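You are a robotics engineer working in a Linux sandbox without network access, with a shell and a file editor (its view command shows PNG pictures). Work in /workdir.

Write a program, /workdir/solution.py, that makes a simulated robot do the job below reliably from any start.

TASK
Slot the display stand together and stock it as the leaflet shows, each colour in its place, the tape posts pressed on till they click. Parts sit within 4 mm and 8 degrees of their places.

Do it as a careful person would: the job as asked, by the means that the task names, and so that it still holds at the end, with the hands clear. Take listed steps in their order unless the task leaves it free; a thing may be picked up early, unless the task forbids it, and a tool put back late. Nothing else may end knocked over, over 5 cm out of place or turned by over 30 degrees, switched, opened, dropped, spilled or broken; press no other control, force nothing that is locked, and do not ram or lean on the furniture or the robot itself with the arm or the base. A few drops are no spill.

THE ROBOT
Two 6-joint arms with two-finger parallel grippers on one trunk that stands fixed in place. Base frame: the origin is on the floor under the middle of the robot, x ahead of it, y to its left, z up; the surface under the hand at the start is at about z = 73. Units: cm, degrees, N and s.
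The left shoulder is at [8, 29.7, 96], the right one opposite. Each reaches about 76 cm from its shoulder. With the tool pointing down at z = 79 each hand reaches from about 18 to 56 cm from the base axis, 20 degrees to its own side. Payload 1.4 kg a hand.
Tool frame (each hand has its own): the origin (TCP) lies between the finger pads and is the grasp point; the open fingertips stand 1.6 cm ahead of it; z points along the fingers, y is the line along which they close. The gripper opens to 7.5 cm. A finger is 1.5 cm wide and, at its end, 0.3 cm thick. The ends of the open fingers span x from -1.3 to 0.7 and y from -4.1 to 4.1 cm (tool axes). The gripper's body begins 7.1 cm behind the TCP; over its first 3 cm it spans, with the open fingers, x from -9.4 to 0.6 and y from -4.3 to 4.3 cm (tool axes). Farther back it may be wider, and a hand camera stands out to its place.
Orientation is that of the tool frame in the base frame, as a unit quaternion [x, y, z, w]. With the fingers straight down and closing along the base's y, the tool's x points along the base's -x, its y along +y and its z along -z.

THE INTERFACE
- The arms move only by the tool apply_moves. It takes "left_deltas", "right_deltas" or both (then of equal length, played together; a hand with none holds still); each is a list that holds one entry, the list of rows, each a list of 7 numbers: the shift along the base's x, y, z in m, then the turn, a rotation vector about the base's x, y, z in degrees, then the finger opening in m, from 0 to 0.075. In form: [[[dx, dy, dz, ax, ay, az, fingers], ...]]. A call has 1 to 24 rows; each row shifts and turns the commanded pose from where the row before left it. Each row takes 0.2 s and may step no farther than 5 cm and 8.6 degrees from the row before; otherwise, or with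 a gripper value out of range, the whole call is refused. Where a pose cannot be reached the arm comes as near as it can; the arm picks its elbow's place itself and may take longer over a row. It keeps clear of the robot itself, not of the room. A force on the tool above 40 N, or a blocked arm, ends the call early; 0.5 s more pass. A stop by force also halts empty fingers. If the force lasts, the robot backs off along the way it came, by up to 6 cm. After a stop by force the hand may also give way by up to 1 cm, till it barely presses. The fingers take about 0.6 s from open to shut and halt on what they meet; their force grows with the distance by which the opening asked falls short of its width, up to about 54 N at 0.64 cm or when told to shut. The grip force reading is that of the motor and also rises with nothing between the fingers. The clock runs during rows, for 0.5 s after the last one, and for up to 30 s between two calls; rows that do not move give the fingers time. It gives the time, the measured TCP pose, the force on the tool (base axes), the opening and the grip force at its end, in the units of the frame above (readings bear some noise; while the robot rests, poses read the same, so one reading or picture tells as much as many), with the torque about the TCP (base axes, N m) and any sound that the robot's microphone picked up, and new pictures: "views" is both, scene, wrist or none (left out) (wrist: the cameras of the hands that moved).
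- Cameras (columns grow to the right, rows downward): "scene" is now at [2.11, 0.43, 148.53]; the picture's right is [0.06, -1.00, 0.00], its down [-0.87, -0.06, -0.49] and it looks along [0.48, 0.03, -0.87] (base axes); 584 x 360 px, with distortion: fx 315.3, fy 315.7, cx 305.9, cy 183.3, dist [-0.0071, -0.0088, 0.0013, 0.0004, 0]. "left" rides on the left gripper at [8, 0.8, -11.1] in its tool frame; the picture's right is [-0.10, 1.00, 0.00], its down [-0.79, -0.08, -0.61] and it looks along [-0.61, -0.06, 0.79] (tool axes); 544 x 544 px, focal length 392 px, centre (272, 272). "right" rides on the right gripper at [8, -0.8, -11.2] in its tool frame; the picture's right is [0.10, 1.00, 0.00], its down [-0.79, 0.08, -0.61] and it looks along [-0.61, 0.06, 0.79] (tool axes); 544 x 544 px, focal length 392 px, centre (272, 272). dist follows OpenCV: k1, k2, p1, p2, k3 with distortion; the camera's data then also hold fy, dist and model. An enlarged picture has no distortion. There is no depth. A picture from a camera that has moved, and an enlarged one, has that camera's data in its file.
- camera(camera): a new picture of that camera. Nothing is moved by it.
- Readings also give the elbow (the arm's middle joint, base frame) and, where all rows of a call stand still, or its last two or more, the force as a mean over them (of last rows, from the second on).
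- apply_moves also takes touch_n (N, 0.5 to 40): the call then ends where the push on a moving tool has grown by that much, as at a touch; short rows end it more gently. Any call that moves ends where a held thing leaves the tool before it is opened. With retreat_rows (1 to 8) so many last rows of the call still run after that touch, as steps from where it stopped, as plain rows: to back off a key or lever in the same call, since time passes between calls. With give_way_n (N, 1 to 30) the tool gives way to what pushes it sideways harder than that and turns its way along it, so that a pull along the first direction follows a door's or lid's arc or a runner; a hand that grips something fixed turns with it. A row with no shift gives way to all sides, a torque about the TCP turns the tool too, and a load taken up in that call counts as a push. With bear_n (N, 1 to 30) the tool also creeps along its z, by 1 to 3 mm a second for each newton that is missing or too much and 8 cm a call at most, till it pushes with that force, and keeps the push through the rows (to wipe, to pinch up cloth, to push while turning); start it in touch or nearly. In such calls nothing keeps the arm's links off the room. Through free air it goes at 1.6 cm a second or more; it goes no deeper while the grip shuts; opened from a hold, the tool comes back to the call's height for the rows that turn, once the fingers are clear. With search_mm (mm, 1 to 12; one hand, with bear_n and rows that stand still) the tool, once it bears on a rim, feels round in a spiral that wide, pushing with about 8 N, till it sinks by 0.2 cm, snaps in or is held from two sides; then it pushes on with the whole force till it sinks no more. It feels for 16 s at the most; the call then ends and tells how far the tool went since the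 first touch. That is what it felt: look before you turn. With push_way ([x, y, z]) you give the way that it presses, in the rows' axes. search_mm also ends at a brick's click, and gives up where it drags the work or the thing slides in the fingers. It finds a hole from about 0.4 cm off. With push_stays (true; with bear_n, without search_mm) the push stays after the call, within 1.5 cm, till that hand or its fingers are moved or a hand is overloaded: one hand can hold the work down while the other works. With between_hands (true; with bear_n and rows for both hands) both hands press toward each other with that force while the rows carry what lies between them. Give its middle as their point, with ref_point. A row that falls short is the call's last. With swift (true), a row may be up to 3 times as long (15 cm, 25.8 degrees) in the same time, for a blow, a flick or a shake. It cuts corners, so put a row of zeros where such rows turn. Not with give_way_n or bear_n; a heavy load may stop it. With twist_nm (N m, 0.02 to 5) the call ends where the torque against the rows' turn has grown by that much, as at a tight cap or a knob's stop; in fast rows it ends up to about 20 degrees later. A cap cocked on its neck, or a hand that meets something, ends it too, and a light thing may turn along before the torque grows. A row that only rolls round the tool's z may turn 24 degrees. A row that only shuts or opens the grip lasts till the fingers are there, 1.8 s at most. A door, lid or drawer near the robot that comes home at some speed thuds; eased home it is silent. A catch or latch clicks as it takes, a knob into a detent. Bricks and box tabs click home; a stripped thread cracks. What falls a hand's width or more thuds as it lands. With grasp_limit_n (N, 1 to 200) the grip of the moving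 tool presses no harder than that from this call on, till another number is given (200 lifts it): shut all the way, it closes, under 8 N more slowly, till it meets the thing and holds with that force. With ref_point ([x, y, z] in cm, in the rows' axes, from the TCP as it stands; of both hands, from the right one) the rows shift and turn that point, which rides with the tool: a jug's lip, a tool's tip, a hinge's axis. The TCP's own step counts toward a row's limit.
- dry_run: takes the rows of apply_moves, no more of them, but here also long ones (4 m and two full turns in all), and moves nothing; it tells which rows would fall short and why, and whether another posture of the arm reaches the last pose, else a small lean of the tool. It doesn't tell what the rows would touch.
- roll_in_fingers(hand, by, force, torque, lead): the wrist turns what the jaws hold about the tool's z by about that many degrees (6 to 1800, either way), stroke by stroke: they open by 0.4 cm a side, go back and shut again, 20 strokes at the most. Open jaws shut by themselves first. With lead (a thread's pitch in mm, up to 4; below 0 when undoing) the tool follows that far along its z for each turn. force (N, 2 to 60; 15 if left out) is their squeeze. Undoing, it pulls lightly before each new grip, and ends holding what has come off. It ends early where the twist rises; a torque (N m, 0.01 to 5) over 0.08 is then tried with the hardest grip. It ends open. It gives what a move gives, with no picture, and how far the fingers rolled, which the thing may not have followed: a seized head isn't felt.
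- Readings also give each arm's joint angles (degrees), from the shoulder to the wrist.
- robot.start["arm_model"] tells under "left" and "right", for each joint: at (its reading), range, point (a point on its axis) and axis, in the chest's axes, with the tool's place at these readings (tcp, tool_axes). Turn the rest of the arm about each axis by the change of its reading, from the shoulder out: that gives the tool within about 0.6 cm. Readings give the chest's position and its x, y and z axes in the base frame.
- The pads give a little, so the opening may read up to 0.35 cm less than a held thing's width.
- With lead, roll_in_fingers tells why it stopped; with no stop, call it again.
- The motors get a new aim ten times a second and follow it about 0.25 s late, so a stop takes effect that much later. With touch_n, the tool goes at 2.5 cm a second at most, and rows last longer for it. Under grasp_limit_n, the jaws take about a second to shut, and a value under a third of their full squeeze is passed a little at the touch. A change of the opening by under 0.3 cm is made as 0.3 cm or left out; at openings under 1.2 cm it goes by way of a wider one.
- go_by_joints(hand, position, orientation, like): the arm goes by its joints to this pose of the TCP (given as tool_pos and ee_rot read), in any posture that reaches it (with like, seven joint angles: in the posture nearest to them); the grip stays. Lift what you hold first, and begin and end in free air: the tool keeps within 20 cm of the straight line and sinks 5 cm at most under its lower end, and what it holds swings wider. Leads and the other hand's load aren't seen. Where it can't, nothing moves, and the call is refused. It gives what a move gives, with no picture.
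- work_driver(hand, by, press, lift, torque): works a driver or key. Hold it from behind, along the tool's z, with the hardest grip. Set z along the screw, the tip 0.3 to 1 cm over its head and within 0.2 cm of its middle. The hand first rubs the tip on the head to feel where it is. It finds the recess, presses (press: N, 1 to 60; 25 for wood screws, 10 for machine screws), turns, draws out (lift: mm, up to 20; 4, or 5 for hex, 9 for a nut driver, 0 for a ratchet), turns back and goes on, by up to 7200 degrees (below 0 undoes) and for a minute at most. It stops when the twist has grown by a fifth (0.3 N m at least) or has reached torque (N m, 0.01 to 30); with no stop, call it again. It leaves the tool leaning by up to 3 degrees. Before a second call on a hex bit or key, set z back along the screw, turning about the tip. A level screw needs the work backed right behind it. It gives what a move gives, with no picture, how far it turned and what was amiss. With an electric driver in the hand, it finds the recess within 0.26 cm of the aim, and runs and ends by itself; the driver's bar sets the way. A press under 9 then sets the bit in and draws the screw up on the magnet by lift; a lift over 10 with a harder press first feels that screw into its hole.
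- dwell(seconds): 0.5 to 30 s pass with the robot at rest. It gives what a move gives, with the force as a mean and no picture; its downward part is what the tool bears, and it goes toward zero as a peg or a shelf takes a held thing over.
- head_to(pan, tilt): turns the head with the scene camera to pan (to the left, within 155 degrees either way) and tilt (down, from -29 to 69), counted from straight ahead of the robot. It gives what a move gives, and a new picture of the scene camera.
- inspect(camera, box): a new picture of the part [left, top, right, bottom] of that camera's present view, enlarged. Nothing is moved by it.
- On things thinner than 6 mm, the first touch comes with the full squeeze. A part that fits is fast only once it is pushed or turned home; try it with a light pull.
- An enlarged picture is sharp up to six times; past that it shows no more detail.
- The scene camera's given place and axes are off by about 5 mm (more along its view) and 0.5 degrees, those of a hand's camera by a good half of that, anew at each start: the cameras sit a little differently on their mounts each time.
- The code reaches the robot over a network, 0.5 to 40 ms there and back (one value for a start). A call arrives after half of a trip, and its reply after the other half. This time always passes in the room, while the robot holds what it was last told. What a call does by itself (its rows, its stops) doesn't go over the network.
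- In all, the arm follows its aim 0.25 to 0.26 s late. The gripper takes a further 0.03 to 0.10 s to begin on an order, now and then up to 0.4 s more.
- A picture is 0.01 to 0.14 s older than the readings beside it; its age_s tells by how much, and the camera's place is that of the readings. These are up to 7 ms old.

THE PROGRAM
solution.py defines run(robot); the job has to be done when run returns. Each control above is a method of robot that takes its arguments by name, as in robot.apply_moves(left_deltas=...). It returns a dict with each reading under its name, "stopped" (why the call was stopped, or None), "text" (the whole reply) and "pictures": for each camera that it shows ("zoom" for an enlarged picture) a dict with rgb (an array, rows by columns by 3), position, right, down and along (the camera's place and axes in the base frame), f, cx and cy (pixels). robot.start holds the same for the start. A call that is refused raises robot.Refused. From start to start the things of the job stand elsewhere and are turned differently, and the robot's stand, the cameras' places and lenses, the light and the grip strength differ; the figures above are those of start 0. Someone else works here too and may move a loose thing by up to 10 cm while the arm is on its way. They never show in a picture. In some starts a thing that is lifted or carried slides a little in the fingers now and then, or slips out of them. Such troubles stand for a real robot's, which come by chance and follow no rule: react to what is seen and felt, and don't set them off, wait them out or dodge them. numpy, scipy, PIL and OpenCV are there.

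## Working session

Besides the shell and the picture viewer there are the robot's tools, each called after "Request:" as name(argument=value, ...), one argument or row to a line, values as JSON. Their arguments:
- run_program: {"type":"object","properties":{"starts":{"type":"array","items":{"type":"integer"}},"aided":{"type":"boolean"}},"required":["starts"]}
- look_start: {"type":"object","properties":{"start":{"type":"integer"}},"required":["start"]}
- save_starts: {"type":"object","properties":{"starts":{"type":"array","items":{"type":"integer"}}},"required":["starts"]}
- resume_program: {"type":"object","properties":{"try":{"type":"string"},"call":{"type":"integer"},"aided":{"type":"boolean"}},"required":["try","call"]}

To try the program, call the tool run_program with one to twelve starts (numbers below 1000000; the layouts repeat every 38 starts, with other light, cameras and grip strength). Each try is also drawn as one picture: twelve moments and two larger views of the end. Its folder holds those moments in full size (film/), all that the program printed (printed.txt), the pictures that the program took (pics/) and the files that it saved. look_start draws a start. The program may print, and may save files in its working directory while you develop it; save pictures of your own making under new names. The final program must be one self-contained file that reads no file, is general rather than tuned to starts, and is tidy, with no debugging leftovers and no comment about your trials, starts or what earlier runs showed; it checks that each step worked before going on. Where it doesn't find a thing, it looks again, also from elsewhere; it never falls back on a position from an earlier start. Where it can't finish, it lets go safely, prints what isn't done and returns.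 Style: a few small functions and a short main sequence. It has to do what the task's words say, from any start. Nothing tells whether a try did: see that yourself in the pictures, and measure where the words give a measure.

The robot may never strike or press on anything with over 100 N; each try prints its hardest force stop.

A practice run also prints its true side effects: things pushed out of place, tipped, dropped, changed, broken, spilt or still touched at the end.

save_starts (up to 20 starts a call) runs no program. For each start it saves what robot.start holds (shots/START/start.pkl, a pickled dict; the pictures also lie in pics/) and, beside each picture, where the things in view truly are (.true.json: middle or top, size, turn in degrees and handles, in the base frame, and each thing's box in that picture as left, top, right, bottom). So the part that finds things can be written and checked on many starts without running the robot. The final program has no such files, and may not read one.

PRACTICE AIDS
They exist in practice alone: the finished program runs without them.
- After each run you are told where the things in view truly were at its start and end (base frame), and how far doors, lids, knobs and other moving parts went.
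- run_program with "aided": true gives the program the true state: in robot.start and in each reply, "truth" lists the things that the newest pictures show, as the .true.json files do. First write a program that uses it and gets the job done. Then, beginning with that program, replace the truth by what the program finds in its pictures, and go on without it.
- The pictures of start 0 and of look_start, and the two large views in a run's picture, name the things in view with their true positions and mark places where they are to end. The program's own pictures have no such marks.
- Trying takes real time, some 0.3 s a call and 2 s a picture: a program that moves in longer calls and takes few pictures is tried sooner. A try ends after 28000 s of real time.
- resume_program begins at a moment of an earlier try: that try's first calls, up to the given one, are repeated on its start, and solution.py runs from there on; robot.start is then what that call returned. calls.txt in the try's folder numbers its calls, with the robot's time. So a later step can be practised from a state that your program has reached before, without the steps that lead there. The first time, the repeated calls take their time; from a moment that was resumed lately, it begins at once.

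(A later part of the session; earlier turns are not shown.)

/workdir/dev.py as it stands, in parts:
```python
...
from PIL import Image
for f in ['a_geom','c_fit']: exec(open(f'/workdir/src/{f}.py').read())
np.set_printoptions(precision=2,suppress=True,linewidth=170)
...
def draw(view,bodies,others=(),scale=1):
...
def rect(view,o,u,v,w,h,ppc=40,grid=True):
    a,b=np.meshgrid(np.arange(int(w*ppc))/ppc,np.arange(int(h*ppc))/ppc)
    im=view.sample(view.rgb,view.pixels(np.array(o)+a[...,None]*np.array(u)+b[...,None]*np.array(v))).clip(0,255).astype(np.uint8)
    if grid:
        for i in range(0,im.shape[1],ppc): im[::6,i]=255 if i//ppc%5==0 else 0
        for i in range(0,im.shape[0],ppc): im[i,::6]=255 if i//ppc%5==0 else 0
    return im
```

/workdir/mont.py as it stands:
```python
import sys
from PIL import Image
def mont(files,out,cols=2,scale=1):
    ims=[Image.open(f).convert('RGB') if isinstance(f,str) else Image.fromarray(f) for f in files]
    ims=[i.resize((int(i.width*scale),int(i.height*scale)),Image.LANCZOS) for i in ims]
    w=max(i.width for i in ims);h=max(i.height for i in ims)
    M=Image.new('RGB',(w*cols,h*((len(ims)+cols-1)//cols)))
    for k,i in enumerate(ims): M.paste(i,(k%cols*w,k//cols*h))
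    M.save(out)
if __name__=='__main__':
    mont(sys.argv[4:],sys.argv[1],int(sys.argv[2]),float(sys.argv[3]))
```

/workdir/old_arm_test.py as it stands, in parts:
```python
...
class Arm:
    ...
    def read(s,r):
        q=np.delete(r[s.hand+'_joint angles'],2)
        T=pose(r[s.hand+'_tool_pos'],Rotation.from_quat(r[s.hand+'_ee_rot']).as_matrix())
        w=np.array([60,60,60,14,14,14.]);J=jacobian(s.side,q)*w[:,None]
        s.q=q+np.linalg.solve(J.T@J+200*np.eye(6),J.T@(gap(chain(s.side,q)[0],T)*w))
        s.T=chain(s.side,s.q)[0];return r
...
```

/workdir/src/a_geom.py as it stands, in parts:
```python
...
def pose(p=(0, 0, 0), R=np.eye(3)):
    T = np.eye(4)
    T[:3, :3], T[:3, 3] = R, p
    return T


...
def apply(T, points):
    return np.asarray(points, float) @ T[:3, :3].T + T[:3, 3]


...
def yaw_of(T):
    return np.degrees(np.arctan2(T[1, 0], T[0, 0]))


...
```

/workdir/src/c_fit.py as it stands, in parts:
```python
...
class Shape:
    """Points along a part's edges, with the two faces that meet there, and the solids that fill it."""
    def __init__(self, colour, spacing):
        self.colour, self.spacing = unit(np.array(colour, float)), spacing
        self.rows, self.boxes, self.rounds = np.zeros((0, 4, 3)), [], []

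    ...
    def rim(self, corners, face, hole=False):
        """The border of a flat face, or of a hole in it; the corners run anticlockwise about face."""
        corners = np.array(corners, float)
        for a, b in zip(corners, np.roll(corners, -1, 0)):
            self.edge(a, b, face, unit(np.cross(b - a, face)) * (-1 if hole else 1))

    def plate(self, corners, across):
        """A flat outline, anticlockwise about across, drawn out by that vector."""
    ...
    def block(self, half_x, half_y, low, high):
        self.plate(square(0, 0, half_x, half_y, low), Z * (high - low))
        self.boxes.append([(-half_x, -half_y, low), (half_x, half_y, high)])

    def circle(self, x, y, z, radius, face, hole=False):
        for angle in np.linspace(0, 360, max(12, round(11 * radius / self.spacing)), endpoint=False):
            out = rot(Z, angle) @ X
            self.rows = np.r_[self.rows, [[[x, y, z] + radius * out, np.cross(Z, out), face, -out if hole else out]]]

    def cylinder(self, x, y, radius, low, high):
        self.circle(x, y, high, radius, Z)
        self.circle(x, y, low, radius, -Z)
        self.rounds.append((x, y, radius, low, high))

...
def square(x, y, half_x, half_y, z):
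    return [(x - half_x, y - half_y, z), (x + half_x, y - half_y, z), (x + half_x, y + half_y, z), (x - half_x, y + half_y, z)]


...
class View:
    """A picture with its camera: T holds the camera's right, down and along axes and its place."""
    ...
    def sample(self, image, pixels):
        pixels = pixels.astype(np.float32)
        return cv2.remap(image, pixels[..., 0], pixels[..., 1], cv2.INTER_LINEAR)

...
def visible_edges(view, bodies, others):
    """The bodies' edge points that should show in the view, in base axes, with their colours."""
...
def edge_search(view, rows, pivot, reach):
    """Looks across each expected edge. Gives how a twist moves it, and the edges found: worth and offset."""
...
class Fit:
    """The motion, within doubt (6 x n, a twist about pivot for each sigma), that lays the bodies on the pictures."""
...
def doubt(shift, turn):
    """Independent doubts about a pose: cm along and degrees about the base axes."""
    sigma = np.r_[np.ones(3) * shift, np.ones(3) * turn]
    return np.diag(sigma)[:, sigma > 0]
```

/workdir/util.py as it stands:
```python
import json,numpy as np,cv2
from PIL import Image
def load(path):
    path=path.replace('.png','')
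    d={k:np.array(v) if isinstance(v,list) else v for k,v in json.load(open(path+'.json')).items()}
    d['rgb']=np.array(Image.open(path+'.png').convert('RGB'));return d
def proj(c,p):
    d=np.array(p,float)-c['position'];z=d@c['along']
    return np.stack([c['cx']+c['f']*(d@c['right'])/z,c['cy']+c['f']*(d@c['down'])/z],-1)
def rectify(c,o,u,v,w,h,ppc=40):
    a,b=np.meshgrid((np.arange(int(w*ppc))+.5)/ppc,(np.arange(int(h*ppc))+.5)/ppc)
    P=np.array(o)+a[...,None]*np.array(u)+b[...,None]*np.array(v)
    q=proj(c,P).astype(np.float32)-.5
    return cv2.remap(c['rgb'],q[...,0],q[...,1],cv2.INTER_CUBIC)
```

```bash
cd /workdir
cat > src/d_parts.py <<'E'
# ---------------------------------------------------------------- the kit (cm; each part's origin is the middle of its underside)

TABLE = 73.0
MAT = np.array([90, 120, 95.0])  # all colours are given for a light in which the table's mat shows like this
WOOD = (188, 152, 92)
TABS = (-6.55, -1.25, 4.05)


def base_shape():
    shape = Shape(WOOD, 0.7)
    shape.block(10, 12, 0, 1.8)
    for y in (-9.5, 9.5):
        shape.rim(square(0, y, 7.04, 0.34, 1.8), Z, hole=True)
    return shape


def side_shape():
    shape = Shape(WOOD, 0.6)
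    outline = [(-9.05, 1.4), (-7, 1.4), (-7, 0), (7, 0), (7, 1.4), (9.05, 1.4), (9.05, 19.9), (8.25, 19.9),
               (8.25, 17.9), (7.55, 17.9), (7.55, 19.9), (6.85, 19.9), (6.85, 10.9)]
    shape.boxes = [[(-7, -0.3, 0), (7, 0.3, 1.4)], [(6.85, -0.3, 1.4), (9.05, 0.3, 19.9)]]
    for x, z in zip(TABS[::-1], (10.9, 7.4, 3.9)):
        outline += [(x + 1, z), (x + 1, z + 0.8), (x + 0.8, z + 1), (x - 0.8, z + 1), (x - 1, z + 0.8), (x - 1, z),
                    (x - 2.5, z)] + [(x - 2.5, z - 3.5)] * (z > 4)
        shape.boxes += [[(x - 2.5, -0.3, 1.4), (6.85, 0.3, z)], [(x - 0.9, -0.3, z), (x + 0.9, 0.3, z + 1)]]
    shape.plate([(x, 0.3, z) for x, z in outline], -0.6 * Y)
    return shape


def header_shape(colour):
    shape = Shape(colour, 0.6)
    half = [(9.15, 0), (9.15, 1.8), (9.85, 1.8), (9.85, 0), (11.5, 0), (11.5, 4.8), (11.27, 5.37), (10.7, 5.6)]
    shape.plate([(x, 0.3, z) for x, z in half + [(-x, z) for x, z in half[::-1]]], -0.6 * Y)
    shape.boxes = [[(-11.5, -0.3, 1.8), (11.5, 0.3, 5.6)], [(-9.15, -0.3, 0), (9.15, 0.3, 1.8)],
                   [(9.85, -0.3, 0), (11.5, 0.3, 1.8)], [(-11.5, -0.3, 0), (-9.85, 0.3, 1.8)]]
    return shape


def shelf_shape(colour, squares=(), pockets=(), pegs=()):
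    shape = Shape(colour, 0.5)
    shape.block(11.5, 2.5, 0, 1)
    for x in (-9.5, 9.5):
        shape.rim(square(x, 0, 0.34, 1.05, 1), Z, hole=True)
    for x in squares:
        shape.rim(square(x, 0, 1.56, 1.56, 1), Z, hole=True)
    for x in pockets:
        shape.circle(x, 0, 1, 1.46, Z, hole=True)
    for x in pegs:
        shape.cylinder(x, 0, 0.3, 1, 2)
    return shape


def round_shape(colour, radius, height, bore=0):
    shape = Shape(colour, 0.35)
    shape.cylinder(0, 0, radius, 0, height)
    if bore:
        shape.circle(0, 0, height, bore, Z, hole=True)
    return shape


def stamp_shape(colour):
    shape = Shape(colour, 0.35)
    shape.block(1.5, 1.5, 0, 2.4)
    return shape


class Part:
    """A piece of the kit: T is where it is, seat where it belongs on the base, period the turn that leaves it alike."""

    def __init__(self, name, shape, period, seat=(0, 0, 0), seat_yaw=0):
        self.name, self.kind, self.shape, self.period = name, name.split()[-1], shape, period
        self.seat, self.T, self.seated = pose(seat, rot(Z, seat_yaw)), None, False
        self.low, self.high = shape.rows[:, 0].min(0), shape.rows[:, 0].max(0)

    def body(self):
        return self.shape, self.T

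    def middle(self):
        return apply(self.T, (self.low + self.high) / 2)


def make_kit():
    """The parts in the order of the leaflet's steps."""
    thirds, quarters = (5.6, 0, -5.6), (6.6, 2.2, -2.2, -6.6)
    kit = [Part("base", base_shape(), 180)]
    kit += [Part(name + " side", side_shape(), 360, (0, y, 0.4)) for name, y in (("right", -9.5), ("left", 9.5))]
    kit += [Part("white shelf", shelf_shape((218, 226, 198), squares=thirds), 180, (TABS[0], 0, 4.3), 90),
            Part("pink shelf", shelf_shape((212, 131, 144), pockets=quarters), 180, (TABS[1], 0, 7.8), 90),
            Part("yellow shelf", shelf_shape((212, 187, 48), pegs=thirds), 180, (TABS[2], 0, 11.3), 90)]
    for name, y in zip(("left", "middle", "right"), thirds):
        kit.append(Part(name + " post", round_shape(WOOD, 1.35, 2.8), 0, (TABS[2], y, 12.3)))
    for (name, colour), y in zip({"teal": (58, 143, 126), "pink": (200, 128, 138), "purple": (108, 78, 140)}.items(), thirds):
        kit.append(Part(name + " roll", round_shape(colour, 2.1, 1.5, bore=1.48), 0, (TABS[2], y, 12.3)))
    for (name, colour), y in zip({"red": (194, 72, 60), "gold": (208, 181, 74), "green": (82, 153, 78),
                                  "blue": (62, 108, 165)}.items(), quarters):
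        kit.append(Part(name + " jar", round_shape(colour, 1.4, 3.8), 0, (TABS[1], y, 8.2)))
    for (name, colour), y in zip({"orange": (195, 125, 42), "black": (44, 48, 43), "teal": (52, 138, 120)}.items(), thirds):
        kit.append(Part(name + " stamp", stamp_shape(colour), 90, (TABS[0], y, 4.7)))
    return kit + [Part("header", header_shape((108, 70, 138)), 360, (7.9, 0, 16.5), -90)]
E
cat > src/e_survey.py <<'E'
# ---------------------------------------------------------------- finding things on the table

CELL = 0.25
GRID = np.stack(np.meshgrid(np.arange(12, 90, CELL), np.arange(-64, 54, CELL), indexing="ij"), -1)


def likeness(rgb, colour, light=0.5):
    off = np.log(rgb.clip(0) + 12) - np.log(np.array(colour) + 12.0)
    mean = off.mean(-1, keepdims=True)
    return np.exp(-((off - mean) ** 2).sum(-1) / 0.04 - (mean[..., 0] / light) ** 2)


def from_above(views, z):
    """The views laid out on the level z as a map over GRID; black where nothing shows."""
    points = np.dstack([GRID, np.full(GRID.shape[:2], z)])
    total, weight = 0, 1e-6
    for view in views:
        pixels = view.pixels(points)
        shows = view.sample(view.free, pixels)[..., None].astype(np.float32)
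        total, weight = total + shows * view.sample(view.smooth, pixels), weight + shows
    return total / weight


def mat_gain(rgb):
    """What brings a picture that shows the mat to the usual light."""
    red, green, blue = rgb.reshape(-1, 3).T + 1.0
    mat = (green > 1.06 * red) & (green > 1.04 * blue) & (green < 1.7 * red) & (green > 35)
    return MAT / np.median(rgb.reshape(-1, 3)[mat], 0) if mat.mean() > 0.01 else np.ones(3)


def footprint(part, yaw, margin):
    reach = int((np.hypot(*part.high[:2]) + 1.5) / CELL)
    offsets = np.stack(np.meshgrid(*[np.arange(-reach, reach + 1) * CELL] * 2, indexing="ij"), -1) @ rot(Z, yaw)[:2, :2]
    if part.period == 0:
        return (np.linalg.norm(offsets, axis=2) < part.high[0] + margin).astype(np.float32)
    return (abs(offsets) < part.high[:2] + margin).all(2).astype(np.float32)


def likely_poses(views, part, level, allowed, count):
    """Places where a patch of the part's colour and size stands out."""
    alike = likeness(from_above(views, level + part.high[2] * (1 if part.kind != "header" else 0.8)), part.shape.tint)
    yaws = {0: [0], 90: [0, 22, 45, 67]}.get(part.period, np.arange(-40, 41, 4))
    scores = []
    for yaw in yaws:
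        inside = footprint(part, yaw, 0)
        around = footprint(part, yaw, 1.4) - footprint(part, yaw, 0.5)
        scores.append(cv2.filter2D(alike.astype(np.float32), -1, inside / inside.sum() - 0.8 * around / around.sum()))
    best, found = np.max(scores, 0) * allowed, []
    while len(found) < count and best.max() > 0.06:
        cell = np.unravel_index(best.argmax(), best.shape)
        found.append((best[cell], pose(np.r_[GRID[cell], level], rot(Z, yaws[np.argmax([s[cell] for s in scores])]))))
        best[np.linalg.norm(GRID - GRID[cell], axis=2) < 2.5] = 0
    return found


def resting_doubt(part, shift, turn):
    return doubt([shift, shift, 0], [0, 0, turn if part.period else 0])


def find(views, part, others, allowed=1.0):
    """The part's pose on the table or in the rack, or None."""
    level, results = TABLE + 0.6 * (part.kind == "header"), []
    free = np.ones(GRID.shape[:2]) * allowed
    for other in others:
        local = apply(inv(other.T), np.dstack([GRID, np.full(GRID.shape[:2], other.T[2, 3])]))
        free[(abs(local[..., :2]) < other.high[:2] + 0.3).all(2)] = 0
    for score, T in likely_poses(views, part, level, free, 4):
        if not results or score > 0.4 * results[0][0]:
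            fit = Fit(views, [(part.shape, T)], T[:3, 3], resting_doubt(part, 0.5, 9 if part.period == 90 else 2),
                      [other.body() for other in others])
            results.append((score, fit.match, fit.motion @ T))
    score, match, T = max(results, key=lambda r: r[0] + 1.5 * r[1], default=(0, 0, None))
    return (T, score, match) if match > 0.5 else (None, score, match)
E
sed -i 's/self.colour, self.spacing = unit(np.array(colour, float)), spacing/self.tint, self.colour, self.spacing = colour, unit(np.array(colour, float)), spacing/' src/c_fit.py
sed -i "s/for f in \['a_geom','c_fit'\]/for f in ['a_geom','c_fit','d_kin','d_parts','e_survey']/" dev.py
cat > t13.py <<'E'
exec(open('dev.py').read())
import sys
def surveyed(s,verbose=True):
    g=mat_gain(from_above([View(load(f'runs/014_start{s}/pics/003_scene.png'))],73))
    vs=[View(load(f),g) for f in sorted(glob.glob(f'runs/014_start{s}/pics/*zoom.png'))]
    kit=make_kit();done=[];o=[]
    for p in [kit[0]]+kit[3:6]+[kit[-1]]+kit[-2:5:-1]:
        p.T,sc,m=find(vs,p,done)
        if p.T is not None: done.append(p)
        if p.kind=='base':
            f=Fit(vs,[p.body()],p.T[:3,3],doubt(.7,.7));B=f.motion@p.T
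            p.T=pose([*B[:2,3],TABLE],rot(Z,yaw_of(B)));C=p.T@inv(B)
            for v in vs: v.T=C@v.T
            o.append(f'lev {gap(B,p.T)} {f.match:.2f}')
        o.append(f'{p.name[:2]}{p.kind[:2]} {sc:.2f}/{m:.2f}'+('' if p.T is not None else '!!!'))
    if verbose: print(s,g,' '.join(o))
    return vs,kit,done
if __name__=='__main__':
  ims=[]
  for s in (3,5,8,14,21,27,29,30,32,37):
    t=time.time();vs,kit,done=surveyed(s)
    tr=pickle.load(open(f'runs/014_start{s}/truth.pkl','rb'))
    e=np.array([min((p.T[:2,3]-t['centre'][:2] for p in done if p.kind in t['name']),key=np.linalg.norm) for t in tr if 'side' not in t['name']])
    print('   err mean',e.mean(0),'max dev',abs(e-e.mean(0)).max(0),round(time.time()-t,1))
    if s in(8,30): ims+=[draw(v,[p.body() for p in done]) for v in (vs[1],vs[3])]
  mont(ims,'pics/m.png',2,1.3)
E
python3 t13.py
```

```text
3 [1.37 1.4  1.3 ] lev [ 0.    0.   -0.08  0.04  0.66  0.  ] 0.99 baba 0.83/0.99 whsh 0.87/0.89 pish 0.90/0.84 yesh 0.84/0.82 hehe 0.64/0.70 test 0.53/0.82 blst 0.56/0.77 orst 0.44/0.66 blja 0.83/0.95 grja 0.73/0.87 goja 0.83/0.96 reja 0.82/0.90 puro 0.36/0.98 piro 0.65/0.18!!! tero 0.46/0.19!!! ripo 0.88/0.99 mipo 0.85/1.00 lepo 0.85/0.99
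   err mean [0.77 0.85] max dev [ 4.63 26.7 ] 9.0
5 [1.11 1.24 1.25] lev [ 0.    0.   -0.14 -0.13  0.4  -0.  ] 0.99 baba 0.88/0.99 whsh 0.83/0.84 pish 0.78/0.95 yesh 0.83/0.69 hehe 0.57/0.65 test 0.62/0.77 blst 0.48/0.85 orst 0.50/0.76 blja 0.79/0.94 grja 0.80/0.91 goja 0.85/0.95 reja 0.81/0.93 puro 0.31/0.97 piro 0.45/0.34!!! tero 0.27/0.96 ripo 0.84/0.99 mipo 0.86/0.91 lepo 0.78/0.91
   err mean [-0.02  0.15] max dev [7.12 6.93] 5.7
8 [1.24 1.38 1.36] lev [ 0.    0.    0.5  -0.08 -0.2   0.  ] 0.99 baba 0.87/0.99 whsh 0.86/0.99 pish 0.90/0.84 yesh 0.81/0.84 hehe 0.67/0.66 test 0.64/0.84 blst 0.53/0.87 orst 0.46/0.76 blja 0.80/0.98 grja 0.81/0.94 goja 0.80/0.92 reja 0.85/0.93 puro 0.34/1.00 piro 0.44/0.96 tero 0.45/0.18!!! ripo 0.87/0.97 mipo 0.84/0.88 lepo 0.78/0.87
   err mean [0.05 0.36] max dev [0.16 7.73] 6.4
14 [1.11 1.17 1.08] lev [ 0.    0.    0.34 -0.49  0.13 -0.  ] 0.99 baba 0.87/0.99 whsh 0.88/0.84 pish 0.80/0.98 yesh 0.86/0.71 hehe 0.58/0.67 test 0.59/0.77 blst 0.52/0.77 orst 0.42/0.70 blja 0.80/0.93 grja 0.76/0.94 goja 0.83/0.92 reja 0.85/0.90 puro 0.32/0.98 piro 0.45/0.32!!! tero 0.30/0.97 ripo 0.83/0.97 mipo 0.82/0.93 lepo 0.83/0.91
   err mean [1.05 1.14] max dev [ 1.73 14.27] 7.4
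21 [1.15 1.27 1.28] lev [ 0.    0.    0.5  -0.18  0.   -0.  ] 0.99 baba 0.85/0.98 whsh 0.85/0.84 pish 0.90/0.84 yesh 0.84/0.88 hehe 0.59/0.68 test 0.70/0.80 blst 0.50/0.81 orst 0.36/0.80 blja 0.65/0.83 grja 0.82/0.95 goja 0.84/0.92 reja 0.81/0.90 puro 0.32/0.99 piro 0.63/0.20!!! tero 0.33/0.98 ripo 0.82/0.97 mipo 0.85/0.95 lepo 0.82/0.87
   err mean [ 0.7  -1.18] max dev [ 4.87 10.85] 6.2
27 [1.08 1.21 1.27] lev [ 0.    0.   -0.43 -0.28  0.31 -0.  ] 0.99 baba 0.83/0.97 whsh 0.87/0.88 pish 0.87/0.86 yesh 0.86/0.83 hehe 0.72/0.67 test 0.67/0.69 blst 0.46/0.75 orst 0.32/0.60 blja 0.81/0.97 grja 0.71/0.93 goja 0.60/0.87 reja 0.61/0.82 puro 0.35/0.99 piro 0.57/0.14!!! tero 0.42/0.16!!! ripo 0.86/0.97 mipo 0.79/0.88 lepo 0.81/0.87
   err mean [0.61 1.31] max dev [5.43 8.64] 8.6
29 [1.23 1.35 1.32] lev [ 0.    0.   -0.29 -0.15 -0.32  0.  ] 0.98 baba 0.87/0.98 whsh 0.88/0.85 pish 0.88/0.84 yesh 0.87/0.87 hehe 0.56/0.69 test 0.56/0.84 blst 0.54/0.84 orst 0.43/0.76 blja 0.77/0.93 grja 0.79/0.90 goja 0.82/0.95 reja 0.82/0.91 puro 0.32/0.96 piro 0.68/0.20!!! tero 0.31/0.96 ripo 0.84/1.00 mipo 0.87/0.97 lepo 0.84/0.98
   err mean [-0.37  1.07] max dev [0.16 7.73] 7.2
30 [0.87 0.97 1.  ] lev [ 0.    0.    0.73  0.08 -0.08 -0.  ] 0.99 baba 0.88/0.98 whsh 0.80/0.92 pish 0.78/0.97 yesh 0.83/0.66 hehe 0.63/0.75 test 0.68/0.85 blst 0.53/0.86 orst 0.41/0.55 blja 0.88/0.89 grja 0.83/0.87 goja 0.85/0.93 reja 0.45/0.91 puro 0.34/0.99 piro 0.39/0.98 tero 0.28/0.97 ripo 0.85/0.94 mipo 0.78/0.96 lepo 0.74/0.72
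   err mean [0.09 0.33] max dev [0.06 0.07] 5.4
32 [1.17 1.26 1.23] lev [ 0.    0.   -0.01  0.19 -0.04 -0.  ] 0.99 baba 0.90/0.99 whsh 0.83/0.84 pish 0.83/0.85 yesh 0.83/0.72 hehe 0.67/0.71 test 0.59/0.76 blst 0.60/0.86 orst 0.42/0.66 blja 0.67/0.85 grja 0.81/0.89 goja 0.85/0.91 reja 0.81/0.89 puro 0.33/0.99 piro 0.42/0.98 tero 0.30/0.98 ripo 0.87/1.00 mipo 0.85/1.00 lepo 0.83/0.89
   err mean [-0.61 -0.1 ] max dev [0.12 0.1 ] 6.2
37 [1.04 1.15 1.2 ] lev [ 0.    0.   -0.68 -0.07  0.05 -0.  ] 0.98 baba 0.86/0.93 whsh 0.86/0.89 pish 0.90/0.84 yesh 0.87/0.87 hehe 0.60/0.65 test 0.58/0.79 blst 0.55/0.69 orst 0.41/0.61 blja 0.76/0.95 grja 0.79/0.84 goja 0.85/0.96 reja 0.77/0.89 puro 0.34/0.98 piro 0.66/0.17!!! tero 0.32/0.95 ripo 0.85/1.00 mipo 0.83/0.97 lepo 0.88/0.92
   err mean [0.39 1.  ] max dev [1.83 8.15] 9.6
```

View /workdir/pics/m.png

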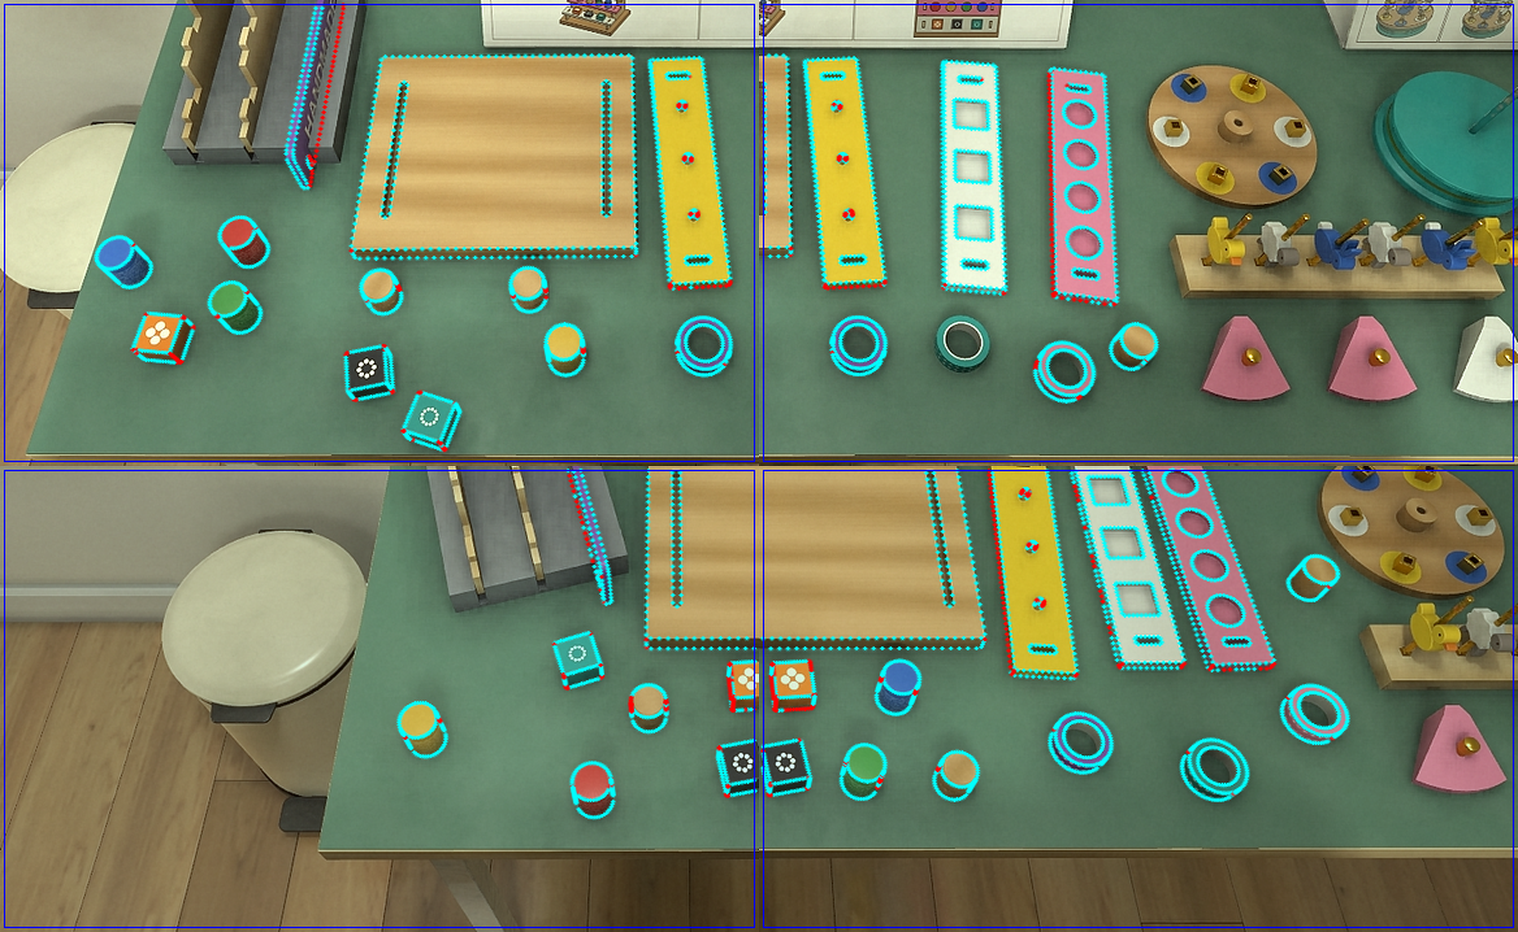

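```bash
cd /workdir && python3 - <<'E'
s=open('src/e_survey.py').read()
s=s.replace("""        return (np.linalg.norm(offsets, axis=2) < part.high[0] + margin).astype(np.float32)
""","""        radius = np.linalg.norm(offsets, axis=2)
        return ((radius < part.high[0] + margin) & (radius >= (part.kind == "roll") * (1.6 - margin))).astype(np.float32)
""")
open('src/e_survey.py','w').write(s)
E
cat > t14.py <<'E'
exec(open('t13.py').read().split("if __name__")[0])
D=[surveyed(s,False) for s in (3,5,8,14,21,27,29,30,32,37)]
print([len(d[2]) for d in D])
pickle.dump([[(p.name,p.T) for p in d[2]] for d in D],open('pics/surveyed.pkl','wb'))
def resid(kind,mk):
    R=[]
    for vs,kit,done in D[::2]:
        for p in done:
            if p.kind==kind:
                sh=mk(p.shape.tint);f=Fit(vs,[(sh,p.T)],p.T[:3,3],resting_doubt(p,.1,2))
                for v in vs:
                    rows=visible_edges(v,[(sh,f.motion@p.T)],[])
                    if len(rows)>5:
                        s,w,o=edge_search(v,rows,np.zeros(3),4);R+=list((w*np.exp(-.5*(o/.6)**2)).max(1))
    return round(float(np.mean(R)),3)
for r in(1.3,1.35,1.4): print('post',r,[(h,resid('post',lambda c:round_shape(c,r,h))) for h in(2.2,2.4,2.6,2.8,3)])
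for r in(1.35,1.4,1.45): print('jar',r,[(h,resid('jar',lambda c:round_shape(c,r,h))) for h in(3.6,3.8,4)])
for r in(1.4,1.45,1.5,1.55,1.6): print('roll',r,resid('roll',lambda c:round_shape(c,2.1,1.5,r)))
E
python3 t14.py
```

```text
[18, 18, 18, 18, 18, 18, 18, 18, 18, 18]
post 1.3 [(2.2, 0.424), (2.4, 0.459), (2.6, 0.566), (2.8, 0.595), (3, 0.527)]
post 1.35 [(2.2, 0.583), (2.4, 0.672), (2.6, 0.76), (2.8, 0.684), (3, 0.586)]
post 1.4 [(2.2, 0.524), (2.4, 0.596), (2.6, 0.58), (2.8, 0.463), (3, 0.401)]
jar 1.35 [(3.6, 0.639), (3.8, 0.667), (4, 0.595)]
jar 1.4 [(3.6, 0.585), (3.8, 0.527), (4, 0.437)]
jar 1.45 [(3.6, 0.332), (3.8, 0.284), (4, 0.241)]
roll 1.4 0.716
roll 1.45 0.633
roll 1.5 0.573
roll 1.55 0.594
roll 1.6 0.646
```

```bash
cd /workdir && sed -i 's/round_shape(WOOD, 1.35, 2.8)/round_shape(WOOD, 1.35, 2.6)/; s/bore=1.48/bore=1.4/; s/round_shape(colour, 1.4, 3.8)/round_shape(colour, 1.37, 3.8)/' src/d_parts.py && cat > t15.py <<'E'
exec(open('t13.py').read().split("if __name__")[0])
ims=[]
for s in (30,8,21):
    vs,kit,done=surveyed(s,False);H=kit[-1].T
    out=None
    for v in vs:
        o=apply(H,[13,14,1.6]);im=rect(v,o,-H[:3,1],-H[:3,0],20,26,ppc=26)
        out=im if out is None else np.where(out.sum(2,keepdims=True)>30,out,im) if 0 else np.maximum(out,im)
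    ims.append(out)
    tr=pickle.load(open(f'runs/014_start{s}/truth.pkl','rb'))
    h=[t for t in tr if 'header' in t['name']][0]
    print([np.round((np.array(t['centre'])-h['centre'])@rot(Z,h['yaw']),1) for t in tr if 'side' in t['name']],H[:3,3]-h['centre'],kit[0].T[:3,3]-tr[0]['centre'])
mont(ims,'pics/m.png',3,1)
E
python3 t15.py
```

```text
[array([ 0.5, 10. ,  7.1]), array([0.5, 5. , 7.1])] [ 0.09  0.34 -2.8 ] [ 0.08  0.35 -0.9 ]
[array([ 0.6, 10. ,  7.1]), array([0.5, 5. , 7.1])] [ 0.08 -0.25 -2.8 ] [ 0.1  -0.28 -0.9 ]
[array([ 0.5, 10. ,  7.1]), array([0.6, 5. , 7.1])] [ 0.36 -0.4  -2.8 ] [ 0.34 -0.39 -0.9 ]
```

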